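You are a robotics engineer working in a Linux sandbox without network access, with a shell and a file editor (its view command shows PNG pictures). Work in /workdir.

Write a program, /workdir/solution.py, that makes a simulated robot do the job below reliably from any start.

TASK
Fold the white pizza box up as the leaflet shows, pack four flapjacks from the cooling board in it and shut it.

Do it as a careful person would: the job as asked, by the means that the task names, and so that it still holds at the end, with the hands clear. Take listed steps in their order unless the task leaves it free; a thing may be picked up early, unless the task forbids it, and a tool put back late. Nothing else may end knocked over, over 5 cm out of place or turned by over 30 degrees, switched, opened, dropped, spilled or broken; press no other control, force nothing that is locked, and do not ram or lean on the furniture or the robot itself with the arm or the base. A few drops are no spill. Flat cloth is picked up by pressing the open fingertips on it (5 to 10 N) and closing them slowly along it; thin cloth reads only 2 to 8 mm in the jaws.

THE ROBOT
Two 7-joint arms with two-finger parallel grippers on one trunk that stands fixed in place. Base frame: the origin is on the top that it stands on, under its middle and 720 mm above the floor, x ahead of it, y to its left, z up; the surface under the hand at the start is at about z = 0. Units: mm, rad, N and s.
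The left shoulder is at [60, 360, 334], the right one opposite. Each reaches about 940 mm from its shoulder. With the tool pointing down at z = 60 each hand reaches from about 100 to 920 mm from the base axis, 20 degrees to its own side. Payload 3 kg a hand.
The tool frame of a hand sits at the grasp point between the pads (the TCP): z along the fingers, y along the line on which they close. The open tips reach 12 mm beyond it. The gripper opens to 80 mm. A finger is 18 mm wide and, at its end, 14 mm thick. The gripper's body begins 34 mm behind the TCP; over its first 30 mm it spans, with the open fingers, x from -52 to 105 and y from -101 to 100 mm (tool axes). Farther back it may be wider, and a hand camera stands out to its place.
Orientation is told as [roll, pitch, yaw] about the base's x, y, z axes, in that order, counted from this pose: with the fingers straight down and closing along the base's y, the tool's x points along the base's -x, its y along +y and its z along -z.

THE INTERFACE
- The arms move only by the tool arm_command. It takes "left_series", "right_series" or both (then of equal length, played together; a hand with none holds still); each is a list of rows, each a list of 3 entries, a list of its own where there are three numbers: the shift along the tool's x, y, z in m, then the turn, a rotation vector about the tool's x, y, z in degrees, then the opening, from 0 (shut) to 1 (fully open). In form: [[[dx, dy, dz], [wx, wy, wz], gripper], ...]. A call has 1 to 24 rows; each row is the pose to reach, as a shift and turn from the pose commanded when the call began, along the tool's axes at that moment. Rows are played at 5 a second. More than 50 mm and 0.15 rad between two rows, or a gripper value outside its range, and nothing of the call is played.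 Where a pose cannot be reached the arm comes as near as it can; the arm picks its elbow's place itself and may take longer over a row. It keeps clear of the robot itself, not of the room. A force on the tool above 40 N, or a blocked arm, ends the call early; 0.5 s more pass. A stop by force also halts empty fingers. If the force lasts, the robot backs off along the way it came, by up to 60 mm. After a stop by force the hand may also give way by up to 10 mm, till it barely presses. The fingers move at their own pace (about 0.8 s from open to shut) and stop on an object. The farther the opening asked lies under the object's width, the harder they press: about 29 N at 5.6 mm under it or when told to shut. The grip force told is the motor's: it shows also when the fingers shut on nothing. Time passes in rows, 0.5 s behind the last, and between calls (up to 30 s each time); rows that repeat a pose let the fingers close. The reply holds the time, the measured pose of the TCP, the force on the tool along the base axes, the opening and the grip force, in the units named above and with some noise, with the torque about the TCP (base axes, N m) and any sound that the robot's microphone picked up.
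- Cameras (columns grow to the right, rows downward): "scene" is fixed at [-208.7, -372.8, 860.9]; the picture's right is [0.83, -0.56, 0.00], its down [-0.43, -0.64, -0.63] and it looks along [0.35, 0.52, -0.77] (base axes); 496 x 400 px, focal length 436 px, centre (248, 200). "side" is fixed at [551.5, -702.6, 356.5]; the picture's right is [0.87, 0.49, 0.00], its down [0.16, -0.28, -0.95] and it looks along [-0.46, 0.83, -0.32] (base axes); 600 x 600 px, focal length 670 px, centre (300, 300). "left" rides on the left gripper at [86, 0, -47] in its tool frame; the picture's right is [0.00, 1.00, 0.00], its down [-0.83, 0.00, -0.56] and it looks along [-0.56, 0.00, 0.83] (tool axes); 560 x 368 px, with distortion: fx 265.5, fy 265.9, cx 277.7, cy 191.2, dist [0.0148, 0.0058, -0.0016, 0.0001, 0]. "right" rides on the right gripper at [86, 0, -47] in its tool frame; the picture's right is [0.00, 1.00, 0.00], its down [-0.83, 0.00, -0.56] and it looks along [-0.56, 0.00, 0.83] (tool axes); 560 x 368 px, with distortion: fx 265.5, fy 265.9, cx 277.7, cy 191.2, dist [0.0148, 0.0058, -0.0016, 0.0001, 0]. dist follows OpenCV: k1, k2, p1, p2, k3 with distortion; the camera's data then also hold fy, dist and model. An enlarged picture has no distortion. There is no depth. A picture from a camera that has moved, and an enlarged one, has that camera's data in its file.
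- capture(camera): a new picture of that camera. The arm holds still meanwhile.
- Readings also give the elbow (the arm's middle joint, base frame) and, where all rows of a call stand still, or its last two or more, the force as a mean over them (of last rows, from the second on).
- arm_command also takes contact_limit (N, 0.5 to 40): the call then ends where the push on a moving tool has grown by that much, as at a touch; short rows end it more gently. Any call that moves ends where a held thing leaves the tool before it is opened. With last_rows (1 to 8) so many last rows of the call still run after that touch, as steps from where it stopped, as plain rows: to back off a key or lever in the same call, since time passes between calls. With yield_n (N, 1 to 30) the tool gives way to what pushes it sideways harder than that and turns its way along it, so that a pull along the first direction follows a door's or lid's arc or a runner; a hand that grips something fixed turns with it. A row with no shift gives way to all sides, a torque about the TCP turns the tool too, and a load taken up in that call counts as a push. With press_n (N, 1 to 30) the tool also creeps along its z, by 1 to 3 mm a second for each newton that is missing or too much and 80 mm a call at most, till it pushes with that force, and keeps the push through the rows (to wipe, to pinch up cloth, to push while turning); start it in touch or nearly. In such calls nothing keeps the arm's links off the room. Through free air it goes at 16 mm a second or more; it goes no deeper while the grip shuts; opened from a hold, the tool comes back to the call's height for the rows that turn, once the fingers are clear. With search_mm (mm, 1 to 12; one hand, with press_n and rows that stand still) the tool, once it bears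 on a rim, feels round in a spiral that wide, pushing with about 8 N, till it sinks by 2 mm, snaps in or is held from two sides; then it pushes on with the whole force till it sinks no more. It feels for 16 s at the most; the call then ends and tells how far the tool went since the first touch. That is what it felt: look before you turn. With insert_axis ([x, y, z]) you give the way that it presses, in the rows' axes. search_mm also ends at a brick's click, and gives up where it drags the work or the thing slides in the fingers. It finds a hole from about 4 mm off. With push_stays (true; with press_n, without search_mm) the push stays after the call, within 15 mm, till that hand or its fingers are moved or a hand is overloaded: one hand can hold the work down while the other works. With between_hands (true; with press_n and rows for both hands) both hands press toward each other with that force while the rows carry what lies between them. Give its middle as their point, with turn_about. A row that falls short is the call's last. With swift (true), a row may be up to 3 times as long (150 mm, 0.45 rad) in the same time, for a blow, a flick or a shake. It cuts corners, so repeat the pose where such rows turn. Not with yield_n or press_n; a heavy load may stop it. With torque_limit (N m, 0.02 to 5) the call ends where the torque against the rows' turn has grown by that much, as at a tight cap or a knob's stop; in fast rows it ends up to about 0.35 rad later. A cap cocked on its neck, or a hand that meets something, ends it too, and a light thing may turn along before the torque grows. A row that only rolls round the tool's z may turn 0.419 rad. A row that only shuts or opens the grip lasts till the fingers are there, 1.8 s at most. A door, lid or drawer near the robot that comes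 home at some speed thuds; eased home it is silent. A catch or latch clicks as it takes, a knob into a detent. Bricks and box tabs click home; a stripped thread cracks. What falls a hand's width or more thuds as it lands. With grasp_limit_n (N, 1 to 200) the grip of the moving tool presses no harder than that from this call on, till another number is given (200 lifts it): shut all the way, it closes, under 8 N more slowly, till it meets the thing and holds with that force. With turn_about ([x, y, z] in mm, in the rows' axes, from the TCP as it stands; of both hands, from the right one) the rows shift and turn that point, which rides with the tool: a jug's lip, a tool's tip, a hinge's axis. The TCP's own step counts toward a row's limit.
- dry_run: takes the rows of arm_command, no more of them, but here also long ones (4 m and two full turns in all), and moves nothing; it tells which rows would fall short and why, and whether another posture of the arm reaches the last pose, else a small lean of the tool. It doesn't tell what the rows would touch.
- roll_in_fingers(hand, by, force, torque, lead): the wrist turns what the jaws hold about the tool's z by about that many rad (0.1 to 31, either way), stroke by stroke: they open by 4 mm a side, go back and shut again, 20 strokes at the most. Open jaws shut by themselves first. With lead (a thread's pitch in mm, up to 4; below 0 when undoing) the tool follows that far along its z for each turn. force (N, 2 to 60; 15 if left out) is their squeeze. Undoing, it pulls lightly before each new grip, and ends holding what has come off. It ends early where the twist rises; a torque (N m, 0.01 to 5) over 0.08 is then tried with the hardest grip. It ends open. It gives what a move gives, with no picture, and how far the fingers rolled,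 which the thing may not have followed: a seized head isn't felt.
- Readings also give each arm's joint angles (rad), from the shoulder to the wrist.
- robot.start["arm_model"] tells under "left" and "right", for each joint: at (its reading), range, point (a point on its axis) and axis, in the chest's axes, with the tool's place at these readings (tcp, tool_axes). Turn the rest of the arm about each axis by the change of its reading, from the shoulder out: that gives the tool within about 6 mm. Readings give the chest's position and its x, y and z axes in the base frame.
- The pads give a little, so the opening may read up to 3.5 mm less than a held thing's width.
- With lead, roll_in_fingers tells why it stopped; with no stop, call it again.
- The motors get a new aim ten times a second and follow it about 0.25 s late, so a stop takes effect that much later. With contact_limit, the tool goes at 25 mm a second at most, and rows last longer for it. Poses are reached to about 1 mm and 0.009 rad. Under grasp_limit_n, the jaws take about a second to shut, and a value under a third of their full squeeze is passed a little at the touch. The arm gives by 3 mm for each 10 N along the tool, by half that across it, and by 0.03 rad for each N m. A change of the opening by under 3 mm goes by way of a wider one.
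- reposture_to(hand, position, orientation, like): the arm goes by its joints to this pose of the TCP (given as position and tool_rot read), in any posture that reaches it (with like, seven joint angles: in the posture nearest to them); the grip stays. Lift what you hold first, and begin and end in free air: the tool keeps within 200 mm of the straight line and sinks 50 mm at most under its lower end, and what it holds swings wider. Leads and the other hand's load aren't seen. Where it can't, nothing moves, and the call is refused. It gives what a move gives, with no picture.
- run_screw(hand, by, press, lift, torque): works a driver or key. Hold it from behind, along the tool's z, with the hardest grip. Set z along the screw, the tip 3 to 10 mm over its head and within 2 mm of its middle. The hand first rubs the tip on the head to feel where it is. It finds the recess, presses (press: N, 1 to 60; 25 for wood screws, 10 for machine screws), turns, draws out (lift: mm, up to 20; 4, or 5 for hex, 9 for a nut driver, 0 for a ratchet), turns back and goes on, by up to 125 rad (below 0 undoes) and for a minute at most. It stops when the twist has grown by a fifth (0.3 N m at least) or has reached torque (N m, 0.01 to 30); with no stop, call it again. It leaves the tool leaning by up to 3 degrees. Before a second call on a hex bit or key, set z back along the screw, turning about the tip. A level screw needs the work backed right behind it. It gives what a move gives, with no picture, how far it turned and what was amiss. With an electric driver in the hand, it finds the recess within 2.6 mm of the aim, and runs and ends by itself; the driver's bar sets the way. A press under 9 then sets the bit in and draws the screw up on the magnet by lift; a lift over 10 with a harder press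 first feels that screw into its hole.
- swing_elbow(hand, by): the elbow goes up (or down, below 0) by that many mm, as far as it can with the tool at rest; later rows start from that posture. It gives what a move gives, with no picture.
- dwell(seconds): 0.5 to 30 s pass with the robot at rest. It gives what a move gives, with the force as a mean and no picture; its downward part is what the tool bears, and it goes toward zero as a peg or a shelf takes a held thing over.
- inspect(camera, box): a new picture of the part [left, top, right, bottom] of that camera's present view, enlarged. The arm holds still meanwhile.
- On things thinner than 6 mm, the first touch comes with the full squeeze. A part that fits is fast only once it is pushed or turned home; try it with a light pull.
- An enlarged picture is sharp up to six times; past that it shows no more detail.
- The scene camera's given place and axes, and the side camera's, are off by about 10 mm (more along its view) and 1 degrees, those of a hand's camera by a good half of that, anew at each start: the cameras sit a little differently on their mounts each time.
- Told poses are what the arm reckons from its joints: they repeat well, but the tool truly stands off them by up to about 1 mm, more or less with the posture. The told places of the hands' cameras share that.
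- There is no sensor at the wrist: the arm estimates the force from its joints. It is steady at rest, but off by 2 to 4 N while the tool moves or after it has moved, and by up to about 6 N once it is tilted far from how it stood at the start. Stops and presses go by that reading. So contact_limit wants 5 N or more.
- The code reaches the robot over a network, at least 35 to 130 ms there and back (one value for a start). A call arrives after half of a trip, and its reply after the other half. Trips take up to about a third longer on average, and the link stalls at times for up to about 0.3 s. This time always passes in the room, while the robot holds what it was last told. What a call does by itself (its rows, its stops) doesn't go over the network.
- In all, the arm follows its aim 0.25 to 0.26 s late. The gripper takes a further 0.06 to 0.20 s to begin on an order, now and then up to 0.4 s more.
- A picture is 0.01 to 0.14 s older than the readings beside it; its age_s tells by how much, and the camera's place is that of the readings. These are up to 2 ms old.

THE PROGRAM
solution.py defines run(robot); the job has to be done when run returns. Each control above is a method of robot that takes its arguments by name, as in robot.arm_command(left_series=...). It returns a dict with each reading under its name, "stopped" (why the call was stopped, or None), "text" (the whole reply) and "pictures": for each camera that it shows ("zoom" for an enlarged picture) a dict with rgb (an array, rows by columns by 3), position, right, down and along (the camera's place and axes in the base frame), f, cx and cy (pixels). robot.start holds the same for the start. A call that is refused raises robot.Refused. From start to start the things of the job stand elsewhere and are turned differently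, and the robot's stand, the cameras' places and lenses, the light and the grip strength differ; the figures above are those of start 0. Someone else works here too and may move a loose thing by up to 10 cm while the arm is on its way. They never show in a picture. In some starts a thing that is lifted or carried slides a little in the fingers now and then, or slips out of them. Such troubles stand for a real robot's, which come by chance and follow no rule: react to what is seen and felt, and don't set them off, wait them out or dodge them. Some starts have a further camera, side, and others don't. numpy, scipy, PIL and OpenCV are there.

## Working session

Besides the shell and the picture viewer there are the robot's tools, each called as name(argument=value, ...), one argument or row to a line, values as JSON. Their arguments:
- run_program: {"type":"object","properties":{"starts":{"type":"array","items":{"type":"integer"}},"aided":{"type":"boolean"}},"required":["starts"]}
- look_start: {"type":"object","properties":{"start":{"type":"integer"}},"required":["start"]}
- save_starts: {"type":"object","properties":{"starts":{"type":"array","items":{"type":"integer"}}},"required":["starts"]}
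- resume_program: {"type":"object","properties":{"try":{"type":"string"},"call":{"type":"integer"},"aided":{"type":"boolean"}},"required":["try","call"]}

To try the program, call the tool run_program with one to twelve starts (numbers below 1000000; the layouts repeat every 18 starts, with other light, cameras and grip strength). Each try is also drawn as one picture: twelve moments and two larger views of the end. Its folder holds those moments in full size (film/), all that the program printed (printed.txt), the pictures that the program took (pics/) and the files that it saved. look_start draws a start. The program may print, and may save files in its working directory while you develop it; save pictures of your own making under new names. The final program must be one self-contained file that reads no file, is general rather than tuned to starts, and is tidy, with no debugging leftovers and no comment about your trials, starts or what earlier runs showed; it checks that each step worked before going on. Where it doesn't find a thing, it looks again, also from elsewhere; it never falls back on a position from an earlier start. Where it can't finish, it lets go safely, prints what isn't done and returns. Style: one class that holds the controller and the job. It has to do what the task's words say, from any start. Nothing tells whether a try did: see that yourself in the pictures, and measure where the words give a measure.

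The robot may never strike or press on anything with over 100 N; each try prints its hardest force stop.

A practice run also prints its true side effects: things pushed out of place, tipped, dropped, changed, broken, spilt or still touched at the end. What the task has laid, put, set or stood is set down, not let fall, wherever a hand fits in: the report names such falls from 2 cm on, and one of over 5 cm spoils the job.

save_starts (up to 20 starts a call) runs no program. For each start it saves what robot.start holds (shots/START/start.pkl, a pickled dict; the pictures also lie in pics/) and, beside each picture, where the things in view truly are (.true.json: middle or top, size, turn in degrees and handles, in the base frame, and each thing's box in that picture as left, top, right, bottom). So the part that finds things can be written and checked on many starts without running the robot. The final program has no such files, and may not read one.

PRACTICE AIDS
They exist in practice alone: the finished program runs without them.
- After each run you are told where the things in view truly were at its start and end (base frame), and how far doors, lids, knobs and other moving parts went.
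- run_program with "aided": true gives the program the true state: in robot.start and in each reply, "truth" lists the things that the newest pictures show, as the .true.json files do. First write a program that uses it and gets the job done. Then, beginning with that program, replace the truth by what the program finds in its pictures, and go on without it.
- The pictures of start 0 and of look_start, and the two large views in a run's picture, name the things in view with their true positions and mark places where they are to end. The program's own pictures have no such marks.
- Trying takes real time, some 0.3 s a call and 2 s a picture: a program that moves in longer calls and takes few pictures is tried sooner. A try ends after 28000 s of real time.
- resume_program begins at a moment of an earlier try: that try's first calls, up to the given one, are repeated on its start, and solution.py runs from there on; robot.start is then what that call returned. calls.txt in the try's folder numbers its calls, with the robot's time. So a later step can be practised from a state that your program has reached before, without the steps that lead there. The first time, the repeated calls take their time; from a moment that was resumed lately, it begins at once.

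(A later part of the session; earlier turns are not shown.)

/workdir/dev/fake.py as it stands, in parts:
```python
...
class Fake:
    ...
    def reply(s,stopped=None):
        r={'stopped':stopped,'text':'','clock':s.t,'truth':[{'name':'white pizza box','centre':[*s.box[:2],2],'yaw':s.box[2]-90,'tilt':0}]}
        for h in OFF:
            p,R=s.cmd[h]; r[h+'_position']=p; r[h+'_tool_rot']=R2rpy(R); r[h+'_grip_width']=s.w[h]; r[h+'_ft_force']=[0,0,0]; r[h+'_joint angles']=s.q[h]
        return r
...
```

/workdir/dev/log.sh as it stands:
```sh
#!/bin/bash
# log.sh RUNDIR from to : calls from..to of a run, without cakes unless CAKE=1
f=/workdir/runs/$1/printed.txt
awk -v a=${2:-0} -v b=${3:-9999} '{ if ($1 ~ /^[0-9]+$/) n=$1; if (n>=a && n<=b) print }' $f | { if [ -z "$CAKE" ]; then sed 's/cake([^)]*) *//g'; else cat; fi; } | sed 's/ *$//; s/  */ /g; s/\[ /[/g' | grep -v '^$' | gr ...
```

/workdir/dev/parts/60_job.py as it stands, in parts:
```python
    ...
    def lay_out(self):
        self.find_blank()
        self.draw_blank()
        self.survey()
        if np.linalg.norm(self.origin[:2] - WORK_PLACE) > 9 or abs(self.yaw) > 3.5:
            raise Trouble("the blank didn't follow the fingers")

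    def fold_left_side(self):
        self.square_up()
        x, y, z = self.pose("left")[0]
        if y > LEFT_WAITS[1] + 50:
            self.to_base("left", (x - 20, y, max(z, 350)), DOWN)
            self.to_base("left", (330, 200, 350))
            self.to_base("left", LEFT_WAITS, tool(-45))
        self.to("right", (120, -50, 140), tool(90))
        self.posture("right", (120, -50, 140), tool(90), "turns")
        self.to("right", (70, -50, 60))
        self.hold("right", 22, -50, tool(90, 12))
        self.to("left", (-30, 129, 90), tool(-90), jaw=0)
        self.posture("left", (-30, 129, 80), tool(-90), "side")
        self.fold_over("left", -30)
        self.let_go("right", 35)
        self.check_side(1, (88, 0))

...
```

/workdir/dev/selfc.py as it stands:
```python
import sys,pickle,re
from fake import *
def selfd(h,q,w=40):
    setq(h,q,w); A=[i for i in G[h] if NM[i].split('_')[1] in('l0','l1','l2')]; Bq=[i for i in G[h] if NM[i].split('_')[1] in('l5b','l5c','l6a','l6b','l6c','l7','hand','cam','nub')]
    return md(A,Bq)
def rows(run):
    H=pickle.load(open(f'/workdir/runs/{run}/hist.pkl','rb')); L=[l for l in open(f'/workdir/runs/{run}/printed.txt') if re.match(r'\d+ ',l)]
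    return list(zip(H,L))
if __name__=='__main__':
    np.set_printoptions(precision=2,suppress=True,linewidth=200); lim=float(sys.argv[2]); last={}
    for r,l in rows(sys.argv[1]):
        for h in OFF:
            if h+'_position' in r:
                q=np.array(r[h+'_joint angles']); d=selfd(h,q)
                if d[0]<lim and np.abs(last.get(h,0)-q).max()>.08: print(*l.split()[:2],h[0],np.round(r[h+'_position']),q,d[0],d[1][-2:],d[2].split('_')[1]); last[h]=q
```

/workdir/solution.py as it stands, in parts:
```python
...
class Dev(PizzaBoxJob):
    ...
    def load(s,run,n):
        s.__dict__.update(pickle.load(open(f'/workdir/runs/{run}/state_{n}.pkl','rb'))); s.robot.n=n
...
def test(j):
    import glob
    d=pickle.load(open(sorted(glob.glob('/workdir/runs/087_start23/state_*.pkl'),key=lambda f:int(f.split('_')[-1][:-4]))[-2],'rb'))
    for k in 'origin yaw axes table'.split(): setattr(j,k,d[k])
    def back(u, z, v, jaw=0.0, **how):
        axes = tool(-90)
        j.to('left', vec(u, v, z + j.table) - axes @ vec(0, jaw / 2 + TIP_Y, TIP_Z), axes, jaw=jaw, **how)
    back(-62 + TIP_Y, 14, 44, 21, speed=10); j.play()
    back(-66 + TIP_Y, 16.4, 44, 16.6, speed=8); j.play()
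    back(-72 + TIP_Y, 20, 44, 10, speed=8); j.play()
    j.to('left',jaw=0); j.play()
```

resume_program(
  try="087_start23",
  call=123,
  aided=true,
)

```text
start 23: the program ran to its end; ended at 284 s after 4 calls; force stops 1, the hardest at 40 N; side effects: bake box is still touched; bake box front is still touched; bake box inner is still touched; picture: runs/088_start23/film.png
truly, at the start (base frame, mm): white pizza box middle [179.0, -124.0, 2.0], turned -95.0 degrees; flapjack middle [202.0, 226.0, 19.0], turned -91.0 degrees; white pizza box inside top [181.0, -124.0, 3.0], turned -95.0 degrees; flapjack middle [98.0, 226.0, 19.0], turned -84.0 degrees; flapjack middle [202.0, 134.0, 19.0], turned -83.0 degrees; flapjack middle [98.0, 134.0, 19.0], turned -87.0 degrees; leaflet middle [469.0, 302.0, 133.0], turned -81.0 degrees; light switch middle [739.0, 550.0, 430.0], turned to 8.0 degrees (shut -8.0, open 8.0); white pizza box lid flap middle [465.0, -148.0, 2.0], turned to 0.0 degrees (shut 90.0, open 0.0); white pizza box left lid wing middle [385.0, -55.0, 2.0], turned to 0.0 degrees (shut 90.0, open 0.0); white pizza box lid middle [375.0, -140.0, 2.0], turned to 0.0 degrees (shut 90.0, open 0.0); white pizza box left back ear middle [287.0, -37.0, 2.0], turned to 0.0 degrees (shut 90.0, open 0.0); white pizza box right lid wing middle [370.0, -227.0, 2.0], turned to 0.0 degrees (shut 90.0, open 0.0); white pizza box back wall middle [279.0, -132.0, 2.0], turned to -0.0 degrees (shut 90.0, open 0.0)
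truly, at the end (base frame, mm): white pizza box middle [323.0, -115.0, 4.0], turned -89.0 degrees; flapjack middle [202.0, 226.0, 19.0], turned -91.0 degrees; white pizza box inside top [325.0, -115.0, 5.0], turned -89.0 degrees; flapjack middle [98.0, 226.0, 19.0], turned -84.0 degrees; flapjack middle [202.0, 134.0, 19.0], turned -83.0 degrees; flapjack middle [98.0, 134.0, 19.0], turned -87.0 degrees; white pizza box left front ear middle [244.0, -63.0, 25.0], turned to 89.4 degrees (shut 90.0, open 0.0); white pizza box inner wall middle [254.0, -116.0, 27.0], turned to 76.4 degrees (shut 90.0, open 0.0); white pizza box back wall middle [424.0, -113.0, 1.0], turned to 1.9 degrees (shut 90.0, open 0.0); white pizza box right back ear middle [407.0, -168.0, 20.0], turned to 79.3 degrees (shut 90.0, open 0.0); white pizza box left back ear middle [404.0, -58.0, 20.0], turned to 81.9 degrees (shut 90.0, open 0.0); white pizza box left side middle [322.0, -38.0, 23.0], turned to 90.0 degrees (shut 90.0, open 0.0); white pizza box right side middle [325.0, -191.0, 23.0], turned to 90.2 degrees (shut 90.0, open 0.0); white pizza box lid middle [519.0, -111.0, 2.0], turned to -0.2 degrees (shut 90.0, open 0.0); white pizza box right lid wing middle [524.0, -197.0, 2.0], turned to 0.1 degrees (shut 90.0, open 0.0); white pizza box left lid wing middle [520.0, -25.0, 2.0], turned to 0.1 degrees (shut 90.0, open 0.0)
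truly, parts that move: light switch turns from -8 (shut) to 8 (open) degrees: 8 at the start, 8 to 8 on the way, 8 at the end; white pizza box lid flap turns from 90 (shut) to 0 (open) degrees: 0 at the start, 0 to 0 on the way, 0 at the end; white pizza box left lid wing turns from 90 (shut) to 0 (open) degrees: 0 at the start, 0 to 0.1 on the way, 0.1 at the end; white pizza box lid turns from 90 (shut) to 0 (open) degrees: 0 at the start, -0.2 to 0.1 on the way, -0.2 at the end; white pizza box left back ear turns from 90 (shut) to 0 (open) degrees: 0 at the start, -36.3 to 152.8 on the way, 81.9 at the end; white pizza box right lid wing turns from 90 (shut) to 0 (open) degrees: 0 at the start, 0 to 0.1 on the way, 0.1 at the end; white pizza box back wall turns from 90 (shut) to 0 (open) degrees: -0 at the start, -0.5 to 1.9 on the way, 1.9 at the end; white pizza box left side turns from 90 (shut) to 0 (open) degrees: 0 at the start, -0.1 to 148.2 on the way, 90 at the end
```

```bash
cd /workdir/dev; ./log.sh 088_start23; export W=150; ./log.sh 087_start20 296 312; echo; ./log.sh 087_start25 296 312
```

```text
1 test t281 L[-71.8 44. 25. ] F[5 -1 2] w22.0 BOX(325,-115,1 y1 t0) fw=88 iw=58 lbe=82 lfe=89 ls=90 rbe=79 rfe=89 rs=90 wt=98
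2 test t282 L[-72.7 44.2 26.2] F[7 -3 -4] w20.6 iw=60
3 test t283 L[-74.6 43.8 30.6] F[7 -3 -3] w17.5 BOX(323,-115,4 y1 t2) bw=2 iw=75 wt=87
4 test t284 L[-74.8 43.8 30.6] F[7 -2 -3] w17.5 iw=76
296 draw_lid_do dwel t609 L[-39.3 88.9 76.3] F[0 4 2] w0.0 R[-31.7 -85.8 73.4] F[1 -4 2] w0.0
297 draw_lid_do t612 L[-9.1 120.9 165.9] F[-1 -1 2] w0.0 R[-2.5 -118.3 163.1] F[2 0 0] w0.0 lbe=89 rlw=86
298 survey t614 L[-115. 300.5 259.6] F[1 -2 1] w0.0
299 survey t616 R[9.8 25.4 205.3] F[1 -3 0] w80.1
300 survey repo t617 R[9.9 25. 205.1] F[2 -2 0] w80.1
 survey at [367.1 -170.4 0.5] moved [0.8 -0.2 0.2] share 0.90 err [1.1 -0.4 0.5]
STEP 16 tuck the flap in and shut the lid after call 301
302 tuck_flap t621 R[111.1 -5.3 38.4] F[1 -1 2] w80.1
303 tuck_flap t624 L[-61. 42. 115.] F[0 -1 3] w80.1
304 tuck_flap t625 R[96.1 -5.6 38.2] F[2 -1 2] w80.1
305 tuck_flap t629 L[-60.7 42.2 73.7] F[-1 -2 2] w79.9 R[95.8 -5.1 38.6] F[3 -1 1] w80.1 BOX(351,-170,2 y0 t0) bw=91 l=77 rbe=90
306 tuck_flap t634 L[-31.2 41.6 67.8] F[-5 0 3] w80.1 l=78 lf=108
307 tuck_flap t636 L[-32.1 41.4 63.7] F[-5 1 9] w80.1 l=80
308 tuck_flap t637 L[-44.7 42.3 93.1] F[-1 -2 0] w80.1 bw=89 lf=89
309 tuck_flap t639 L[-56.9 32. 82. ] F[1 4 14] w0.0 bw=88 l=81 lf=88
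310 tuck_flap t641 L[-56.8 30.8 81.7] F[-3 -1 6] w0.7 bw=85 iw=87 l=84 lf=84 rbe=89 wt=92 stopped in row 8 (left hand): the force on the tool passed i
tuck the flap in and shut the lid: the left hand was held up: stopped in row 8 (left hand): the force on the tool passed its limit at 42 N (the readin
311 back_off t642 R[97.7 -5.8 38.7] F[3 -1 1] w80.1
312 back_off t646 L[-56.7 30.9 82.5] F[1 1 2] w79.9 BOX(317,-167,2 y9 t0)

296 draw_lid_do t610 R[196.6 -116.1 222.4] F[2 -2 2] w0.0
297 draw_lid_do repo t611 R[196.3 -116.1 212.5] F[2 -2 2] w0.0
298 draw_lid_do t614 L[191.6 119.3 221.7] F[0 1 1] w0.0
299 draw_lid_do repo t616 L[191.4 119.2 212. ] F[1 1 0] w0.0
300 draw_lid_do t620 L[97.6 98.9 177.2] F[0 2 -1] w0.0 R[102.5 -96.8 177.8] F[4 -3 2] w0.0 BOX(367,-172,2 y-1 t0) bw=73 l=14 lbe=88 llw=56 rbe=88
301 draw_lid_do t622 L[92.2 90.4 177.4] F[3 7 -2] w0.0 R[98.1 -86.4 177.7] F[3 -9 2] w0.0 BOX(366,-169,2 y-1 t0) l=15 llw=81 rlw=79
302 draw_lid_do t622 L[84.7 90.3 176.9] F[2 8 1] w0.0 R[89.5 -86.1 177.6] F[5 -7 0] w0.0 bw=75 llw=83
303 draw_lid_do t624 L[51.4 89.7 172.4] F[3 6 -3] w0.0 R[57. -85.8 172.3] F[3 -8 4] w0.0 bw=84 l=18 lbe=89 llw=85 rbe=89
304 draw_lid_do t625 L[22.9 89.6 161. ] F[0 6 -1] w0.0 R[28.9 -85.8 160.6] F[2 -9 4] w0.0 bw=91 l=24 lbe=90 llw=86 rbe=90
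305 draw_lid_do t626 L[-0.2 89.6 144.9] F[1 6 1] w0.0 R[6.5 -86. 143.7] F[3 -10 5] w0.0 BOX(363,-169,2 y-1 t0) l=36
306 draw_lid_do t628 L[-16.8 89.6 126.4] F[3 9 2] w0.0 R[-9.9 -86.3 124.4] F[4 -7 6] w0.0 l=47 llw=84 rs=88
307 draw_lid_do t629 L[-29.5 88.5 107.9] F[4 8 15] w0.0 R[-23. -86.1 99.9] F[0 -8 6] w0.0 BOX(360,-168,2 y-3 t0) llw=95
308 draw_lid_do t630 L[-30.5 88.7 106.7] F[-1 4 0] w0.0 R[-24.7 -87.5 95. ] F[4 -5 0] w0.0 llw=88 rlw=76 stopped in row 3 (left hand): the force on th
lower the lid with its wings inside: the left and right hand was held up: stopped in row 3 (left hand): the force on the tool passed its limit at 40 N
309 back_off t632 R[-24.7 -87.5 95. ] F[4 -6 1] w0.0
310 back_off t633 L[-30.4 88.9 106.6] F[0 4 1] w0.0
311 back_off t635 R[-24.5 -122. 115.7] F[2 -4 0] w0.0 BOX(361,-170,2 y-5 t0) l=42 llw=67 rlw=56
312 back_off t636 L[-30.1 123.3 126.8] F[1 0 -2] w0.0 bw~84 l=36 llw=56 rbe=89
```

```bash
cd /workdir/dev; python3 - <<'E'
import pickle,glob
for f in sorted(glob.glob('../runs/08[57]_start*/hist.pkl')):
    H=pickle.load(open(f,'rb')); print(f[8:19],max(h.get('left_grip_force',0) for h in H),end=' | ')
E
sed -i 's/    back(-62 + TIP_Y, 14, 44, 21, speed=10); j.play()/    back(-55 + TIP_Y, 5, 44, 28.5, speed=10); j.play()\n    back(-62 + TIP_Y, 5, 44, 21, speed=10); j.play()/; s/back(-66 + TIP_Y, 16.4/back(-66 + TIP_Y, 5/; s/back(-72 + TIP_Y, 20, 44, 10, speed=8); j/back(-72 + TIP_Y, 6, 44, 10, speed=8); j/' ../solution.py
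```

```text
085_start18 33.8 | 085_start19 42.0 | 085_start20 0.1 | 085_start21 22.5 | 085_start22 31.6 | 085_start23 0.2 | 085_start24 23.7 | 085_start25 22.7 | 087_start19 41.6 | 087_start20 28.5 | 087_start21 23.3 | 087_start23 20.5 | 087_start25 22.6 | 087_start27 25.9 | 087_start30 35.8 | 087_start34 25.6 | 
```

resume_program(
  try="087_start23",
  call=123,
  aided=true,
)

```text
start 23: the program ran to its end; ended at 287 s after 5 calls; force stops 0; side effects: bake box is still touched; bake box front is still touched; bake box inner is still touched; picture: runs/089_start23/film.png
truly, at the start (base frame, mm): white pizza box middle [179.0, -124.0, 2.0], turned -95.0 degrees; flapjack middle [202.0, 226.0, 19.0], turned -91.0 degrees; white pizza box inside top [181.0, -124.0, 3.0], turned -95.0 degrees; flapjack middle [98.0, 226.0, 19.0], turned -84.0 degrees; flapjack middle [202.0, 134.0, 19.0], turned -83.0 degrees; flapjack middle [98.0, 134.0, 19.0], turned -87.0 degrees; leaflet middle [469.0, 302.0, 133.0], turned -81.0 degrees; light switch middle [739.0, 550.0, 430.0], turned to 8.0 degrees (shut -8.0, open 8.0); white pizza box lid flap middle [465.0, -148.0, 2.0], turned to 0.0 degrees (shut 90.0, open 0.0); white pizza box left lid wing middle [385.0, -55.0, 2.0], turned to 0.0 degrees (shut 90.0, open 0.0); white pizza box lid middle [375.0, -140.0, 2.0], turned to 0.0 degrees (shut 90.0, open 0.0); white pizza box left back ear middle [287.0, -37.0, 2.0], turned to 0.0 degrees (shut 90.0, open 0.0); white pizza box right lid wing middle [370.0, -227.0, 2.0], turned to 0.0 degrees (shut 90.0, open 0.0); white pizza box back wall middle [279.0, -132.0, 2.0], turned to -0.0 degrees (shut 90.0, open 0.0)
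truly, at the end (base frame, mm): white pizza box middle [323.0, -115.0, 1.0], turned -89.0 degrees; flapjack middle [202.0, 226.0, 19.0], turned -91.0 degrees; white pizza box inside top [325.0, -115.0, 3.0], turned -89.0 degrees; flapjack middle [98.0, 226.0, 19.0], turned -84.0 degrees; flapjack middle [202.0, 134.0, 19.0], turned -83.0 degrees; flapjack middle [98.0, 134.0, 19.0], turned -87.0 degrees; white pizza box left front ear middle [244.0, -63.0, 21.0], turned to 89.5 degrees (shut 90.0, open 0.0); white pizza box front wall middle [241.0, -116.0, 21.0], turned to 89.9 degrees (shut 90.0, open 0.0); white pizza box inner wall middle [248.0, -116.0, 22.0], turned to 105.2 degrees (shut 90.0, open 0.0); white pizza box back wall middle [424.0, -113.0, 2.0], turned to 0.4 degrees (shut 90.0, open 0.0); white pizza box wall top middle [245.0, -116.0, 40.0], turned to 75.2 degrees (shut 90.0, open 0.0); white pizza box right back ear middle [406.0, -168.0, 20.0], turned to 79.3 degrees (shut 90.0, open 0.0); white pizza box left back ear middle [403.0, -58.0, 21.0], turned to 81.9 degrees (shut 90.0, open 0.0); white pizza box left side middle [322.0, -38.0, 21.0], turned to 88.9 degrees (shut 90.0, open 0.0); white pizza box right side middle [325.0, -191.0, 21.0], turned to 90.1 degrees (shut 90.0, open 0.0); white pizza box right front ear middle [246.0, -169.0, 20.0], turned to 89.5 degrees (shut 90.0, open 0.0)
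truly, parts that move: light switch turns from -8 (shut) to 8 (open) degrees: 8 at the start, 8 to 8 on the way, 8 at the end; white pizza box lid flap turns from 90 (shut) to 0 (open) degrees: 0 at the start, 0 to 0 on the way, 0 at the end; white pizza box left lid wing turns from 90 (shut) to 0 (open) degrees: 0 at the start, 0 to 0 on the way, 0 at the end; white pizza box lid turns from 90 (shut) to 0 (open) degrees: 0 at the start, 0 to 0 on the way, 0 at the end; white pizza box left back ear turns from 90 (shut) to 0 (open) degrees: 0 at the start, 0 to 81.9 on the way, 81.9 at the end; white pizza box right lid wing turns from 90 (shut) to 0 (open) degrees: 0 at the start, 0 to 0 on the way, 0 at the end; white pizza box back wall turns from 90 (shut) to 0 (open) degrees: -0 at the start, -0 to 0.5 on the way, 0.4 at the end; white pizza box left front ear turns from 90 (shut) to 0 (open) degrees: 89.6 at the start, 89.4 to 89.6 on the way, 89.5 at the end
```

```bash
cd /workdir/dev; ./log.sh 089_start23
```

```text
1 test t282 L[-69.1 44.3 15.2] F[5 0 0] w30.1 BOX(324,-115,1 y1 t0) fw=88 iw=52 lbe=82 lfe=89 ls=90 rbe=79 rfe=89 rs=90 wt=97
2 test t283 L[-71.7 44.7 15.7] F[5 0 0] w24.8 iw=61 wt=96
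3 test t284 L[-74.3 44.5 16.3] F[4 0 2] w19.9 iw=81 wt=83
4 test t286 L[-77. 44.4 17.6] F[3 2 0] w14.0 fw=89 iw=100 wt=72
5 test t287 L[-79.1 44.5 17.3] F[-2 3 2] w9.1 fw=90 iw=105 ls=89 wt=75
```

```bash
cd /workdir/dev; python3 - <<'E'
from selfc import *
np.set_printoptions(precision=2,suppress=True,linewidth=200)
print(LIM.T)
import glob
for f in sorted(glob.glob('../runs/08[0-7]_start*/hist.pkl')):
    run=f.split('/')[2]
    for r,l in rows(run):
        if 'passed its limit' in r['text'] and ('draw_blank' in l or 'fold_over' in l or 'roll' in l):
            h='right' if '(right hand)' in r['text'] else 'left'
            q=np.array(r[h+'_joint angles']); print(run,l.split()[1],r[h+'_position'],q,selfd(h,q)[0],r[h+'_ft_force'],r[h+'_torque'],r[h+'_grip_force'])
            t=r['text']
print(t[t.index('stopped'):][:700])
E
grep -c draw_blank ../runs/0[78]*/printed.txt | grep -v ':0' | wc -l; for s in 19 20 27 30 34; do ./log.sh 087_start$s | grep "draw_lid" | sed -n '9,12p' | grep -o '[lr]lw=[0-9]*' | tr '\n' ' '; ./log.sh 087_start$s | grep " hold" | sed -n '2~2p' | grep -o 'F\[[^]]*\]' | tr '\n' ' '; echo; done
```

```text
[[-2.86 -1.73 -2.86  0.1  -2.86 -0.58 -3.65]
 [ 2.86  1.73  2.86  3.04  2.86  3.12  2.08]]
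080_start3 fold_over [333.2, -75.5, 17.6] [ 0.75  0.55  0.22  2.4   0.03  0.04 -0.64] 99 [0.0, 5.0, 4.9] [-0.17, 0.08, -0.01] 0.0
085_start18 fold_over [372.9, -240.4, 12.5] [-0.63  0.49  0.69  2.7  -1.42  0.33 -0.17] 85 [0.3, -0.7, 0.4] [0.06, 0.02, 0.04] 0.1
087_start19 draw_blank [194.5, -114.5, 16.0] [0.82 0.31 0.08 2.73 0.75 0.66 0.15] 99 [-2.7, -0.3, 0.7] [-0.13, -0.2, 0.0] 0.0
087_start21 draw_blank [127.2, -119.6, 16.0] [0.94 0.27 0.16 2.84 1.01 0.59 0.09] 84 [-1.4, 2.6, 2.4] [-0.24, -0.28, 0.04] 0.0
087_start23 draw_blank [140.1, -114.8, 16.3] [0.86 0.28 0.2  2.82 1.01 0.58 0.13] 90 [-0.5, 1.2, 1.2] [0.07, -0.24, 0.01] 0.0
stopped in row 13 (right hand): the force on the tool passed its limit at 40 N (the readings are from after the stop); the commanded pose is now the measured one
24
rlw=87 llw=90 rlw=88 rlw=89 F[-3 -7 25] F[-5 6 24] F[-3 0 14] F[-4 -2 14] F[-2 -6 27] 
rlw=86 llw=89 llw=86 rlw=88 F[1 -6 25] F[-5 6 23] F[-1 2 13] F[-2 -5 14] F[-1 -4 25] 
llw=89 llw=86 rlw=89 F[0 -8 25] F[-3 9 23] F[-1 3 14] F[-2 -4 14] F[-1 -5 26] 
llw=87 rlw=88 llw=86 rlw=89 F[1 -6 24] F[-2 7 15] F[-2 5 14] F[-3 9 23] F[-1 3 14] F[-4 -4 14] F[-3 -7 26] 
rlw=86 rlw=87 llw=86 rlw=86 F[-1 -7 24] F[-3 7 23] F[-3 4 13] F[-6 -3 14] F[-2 -5 26] 
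```

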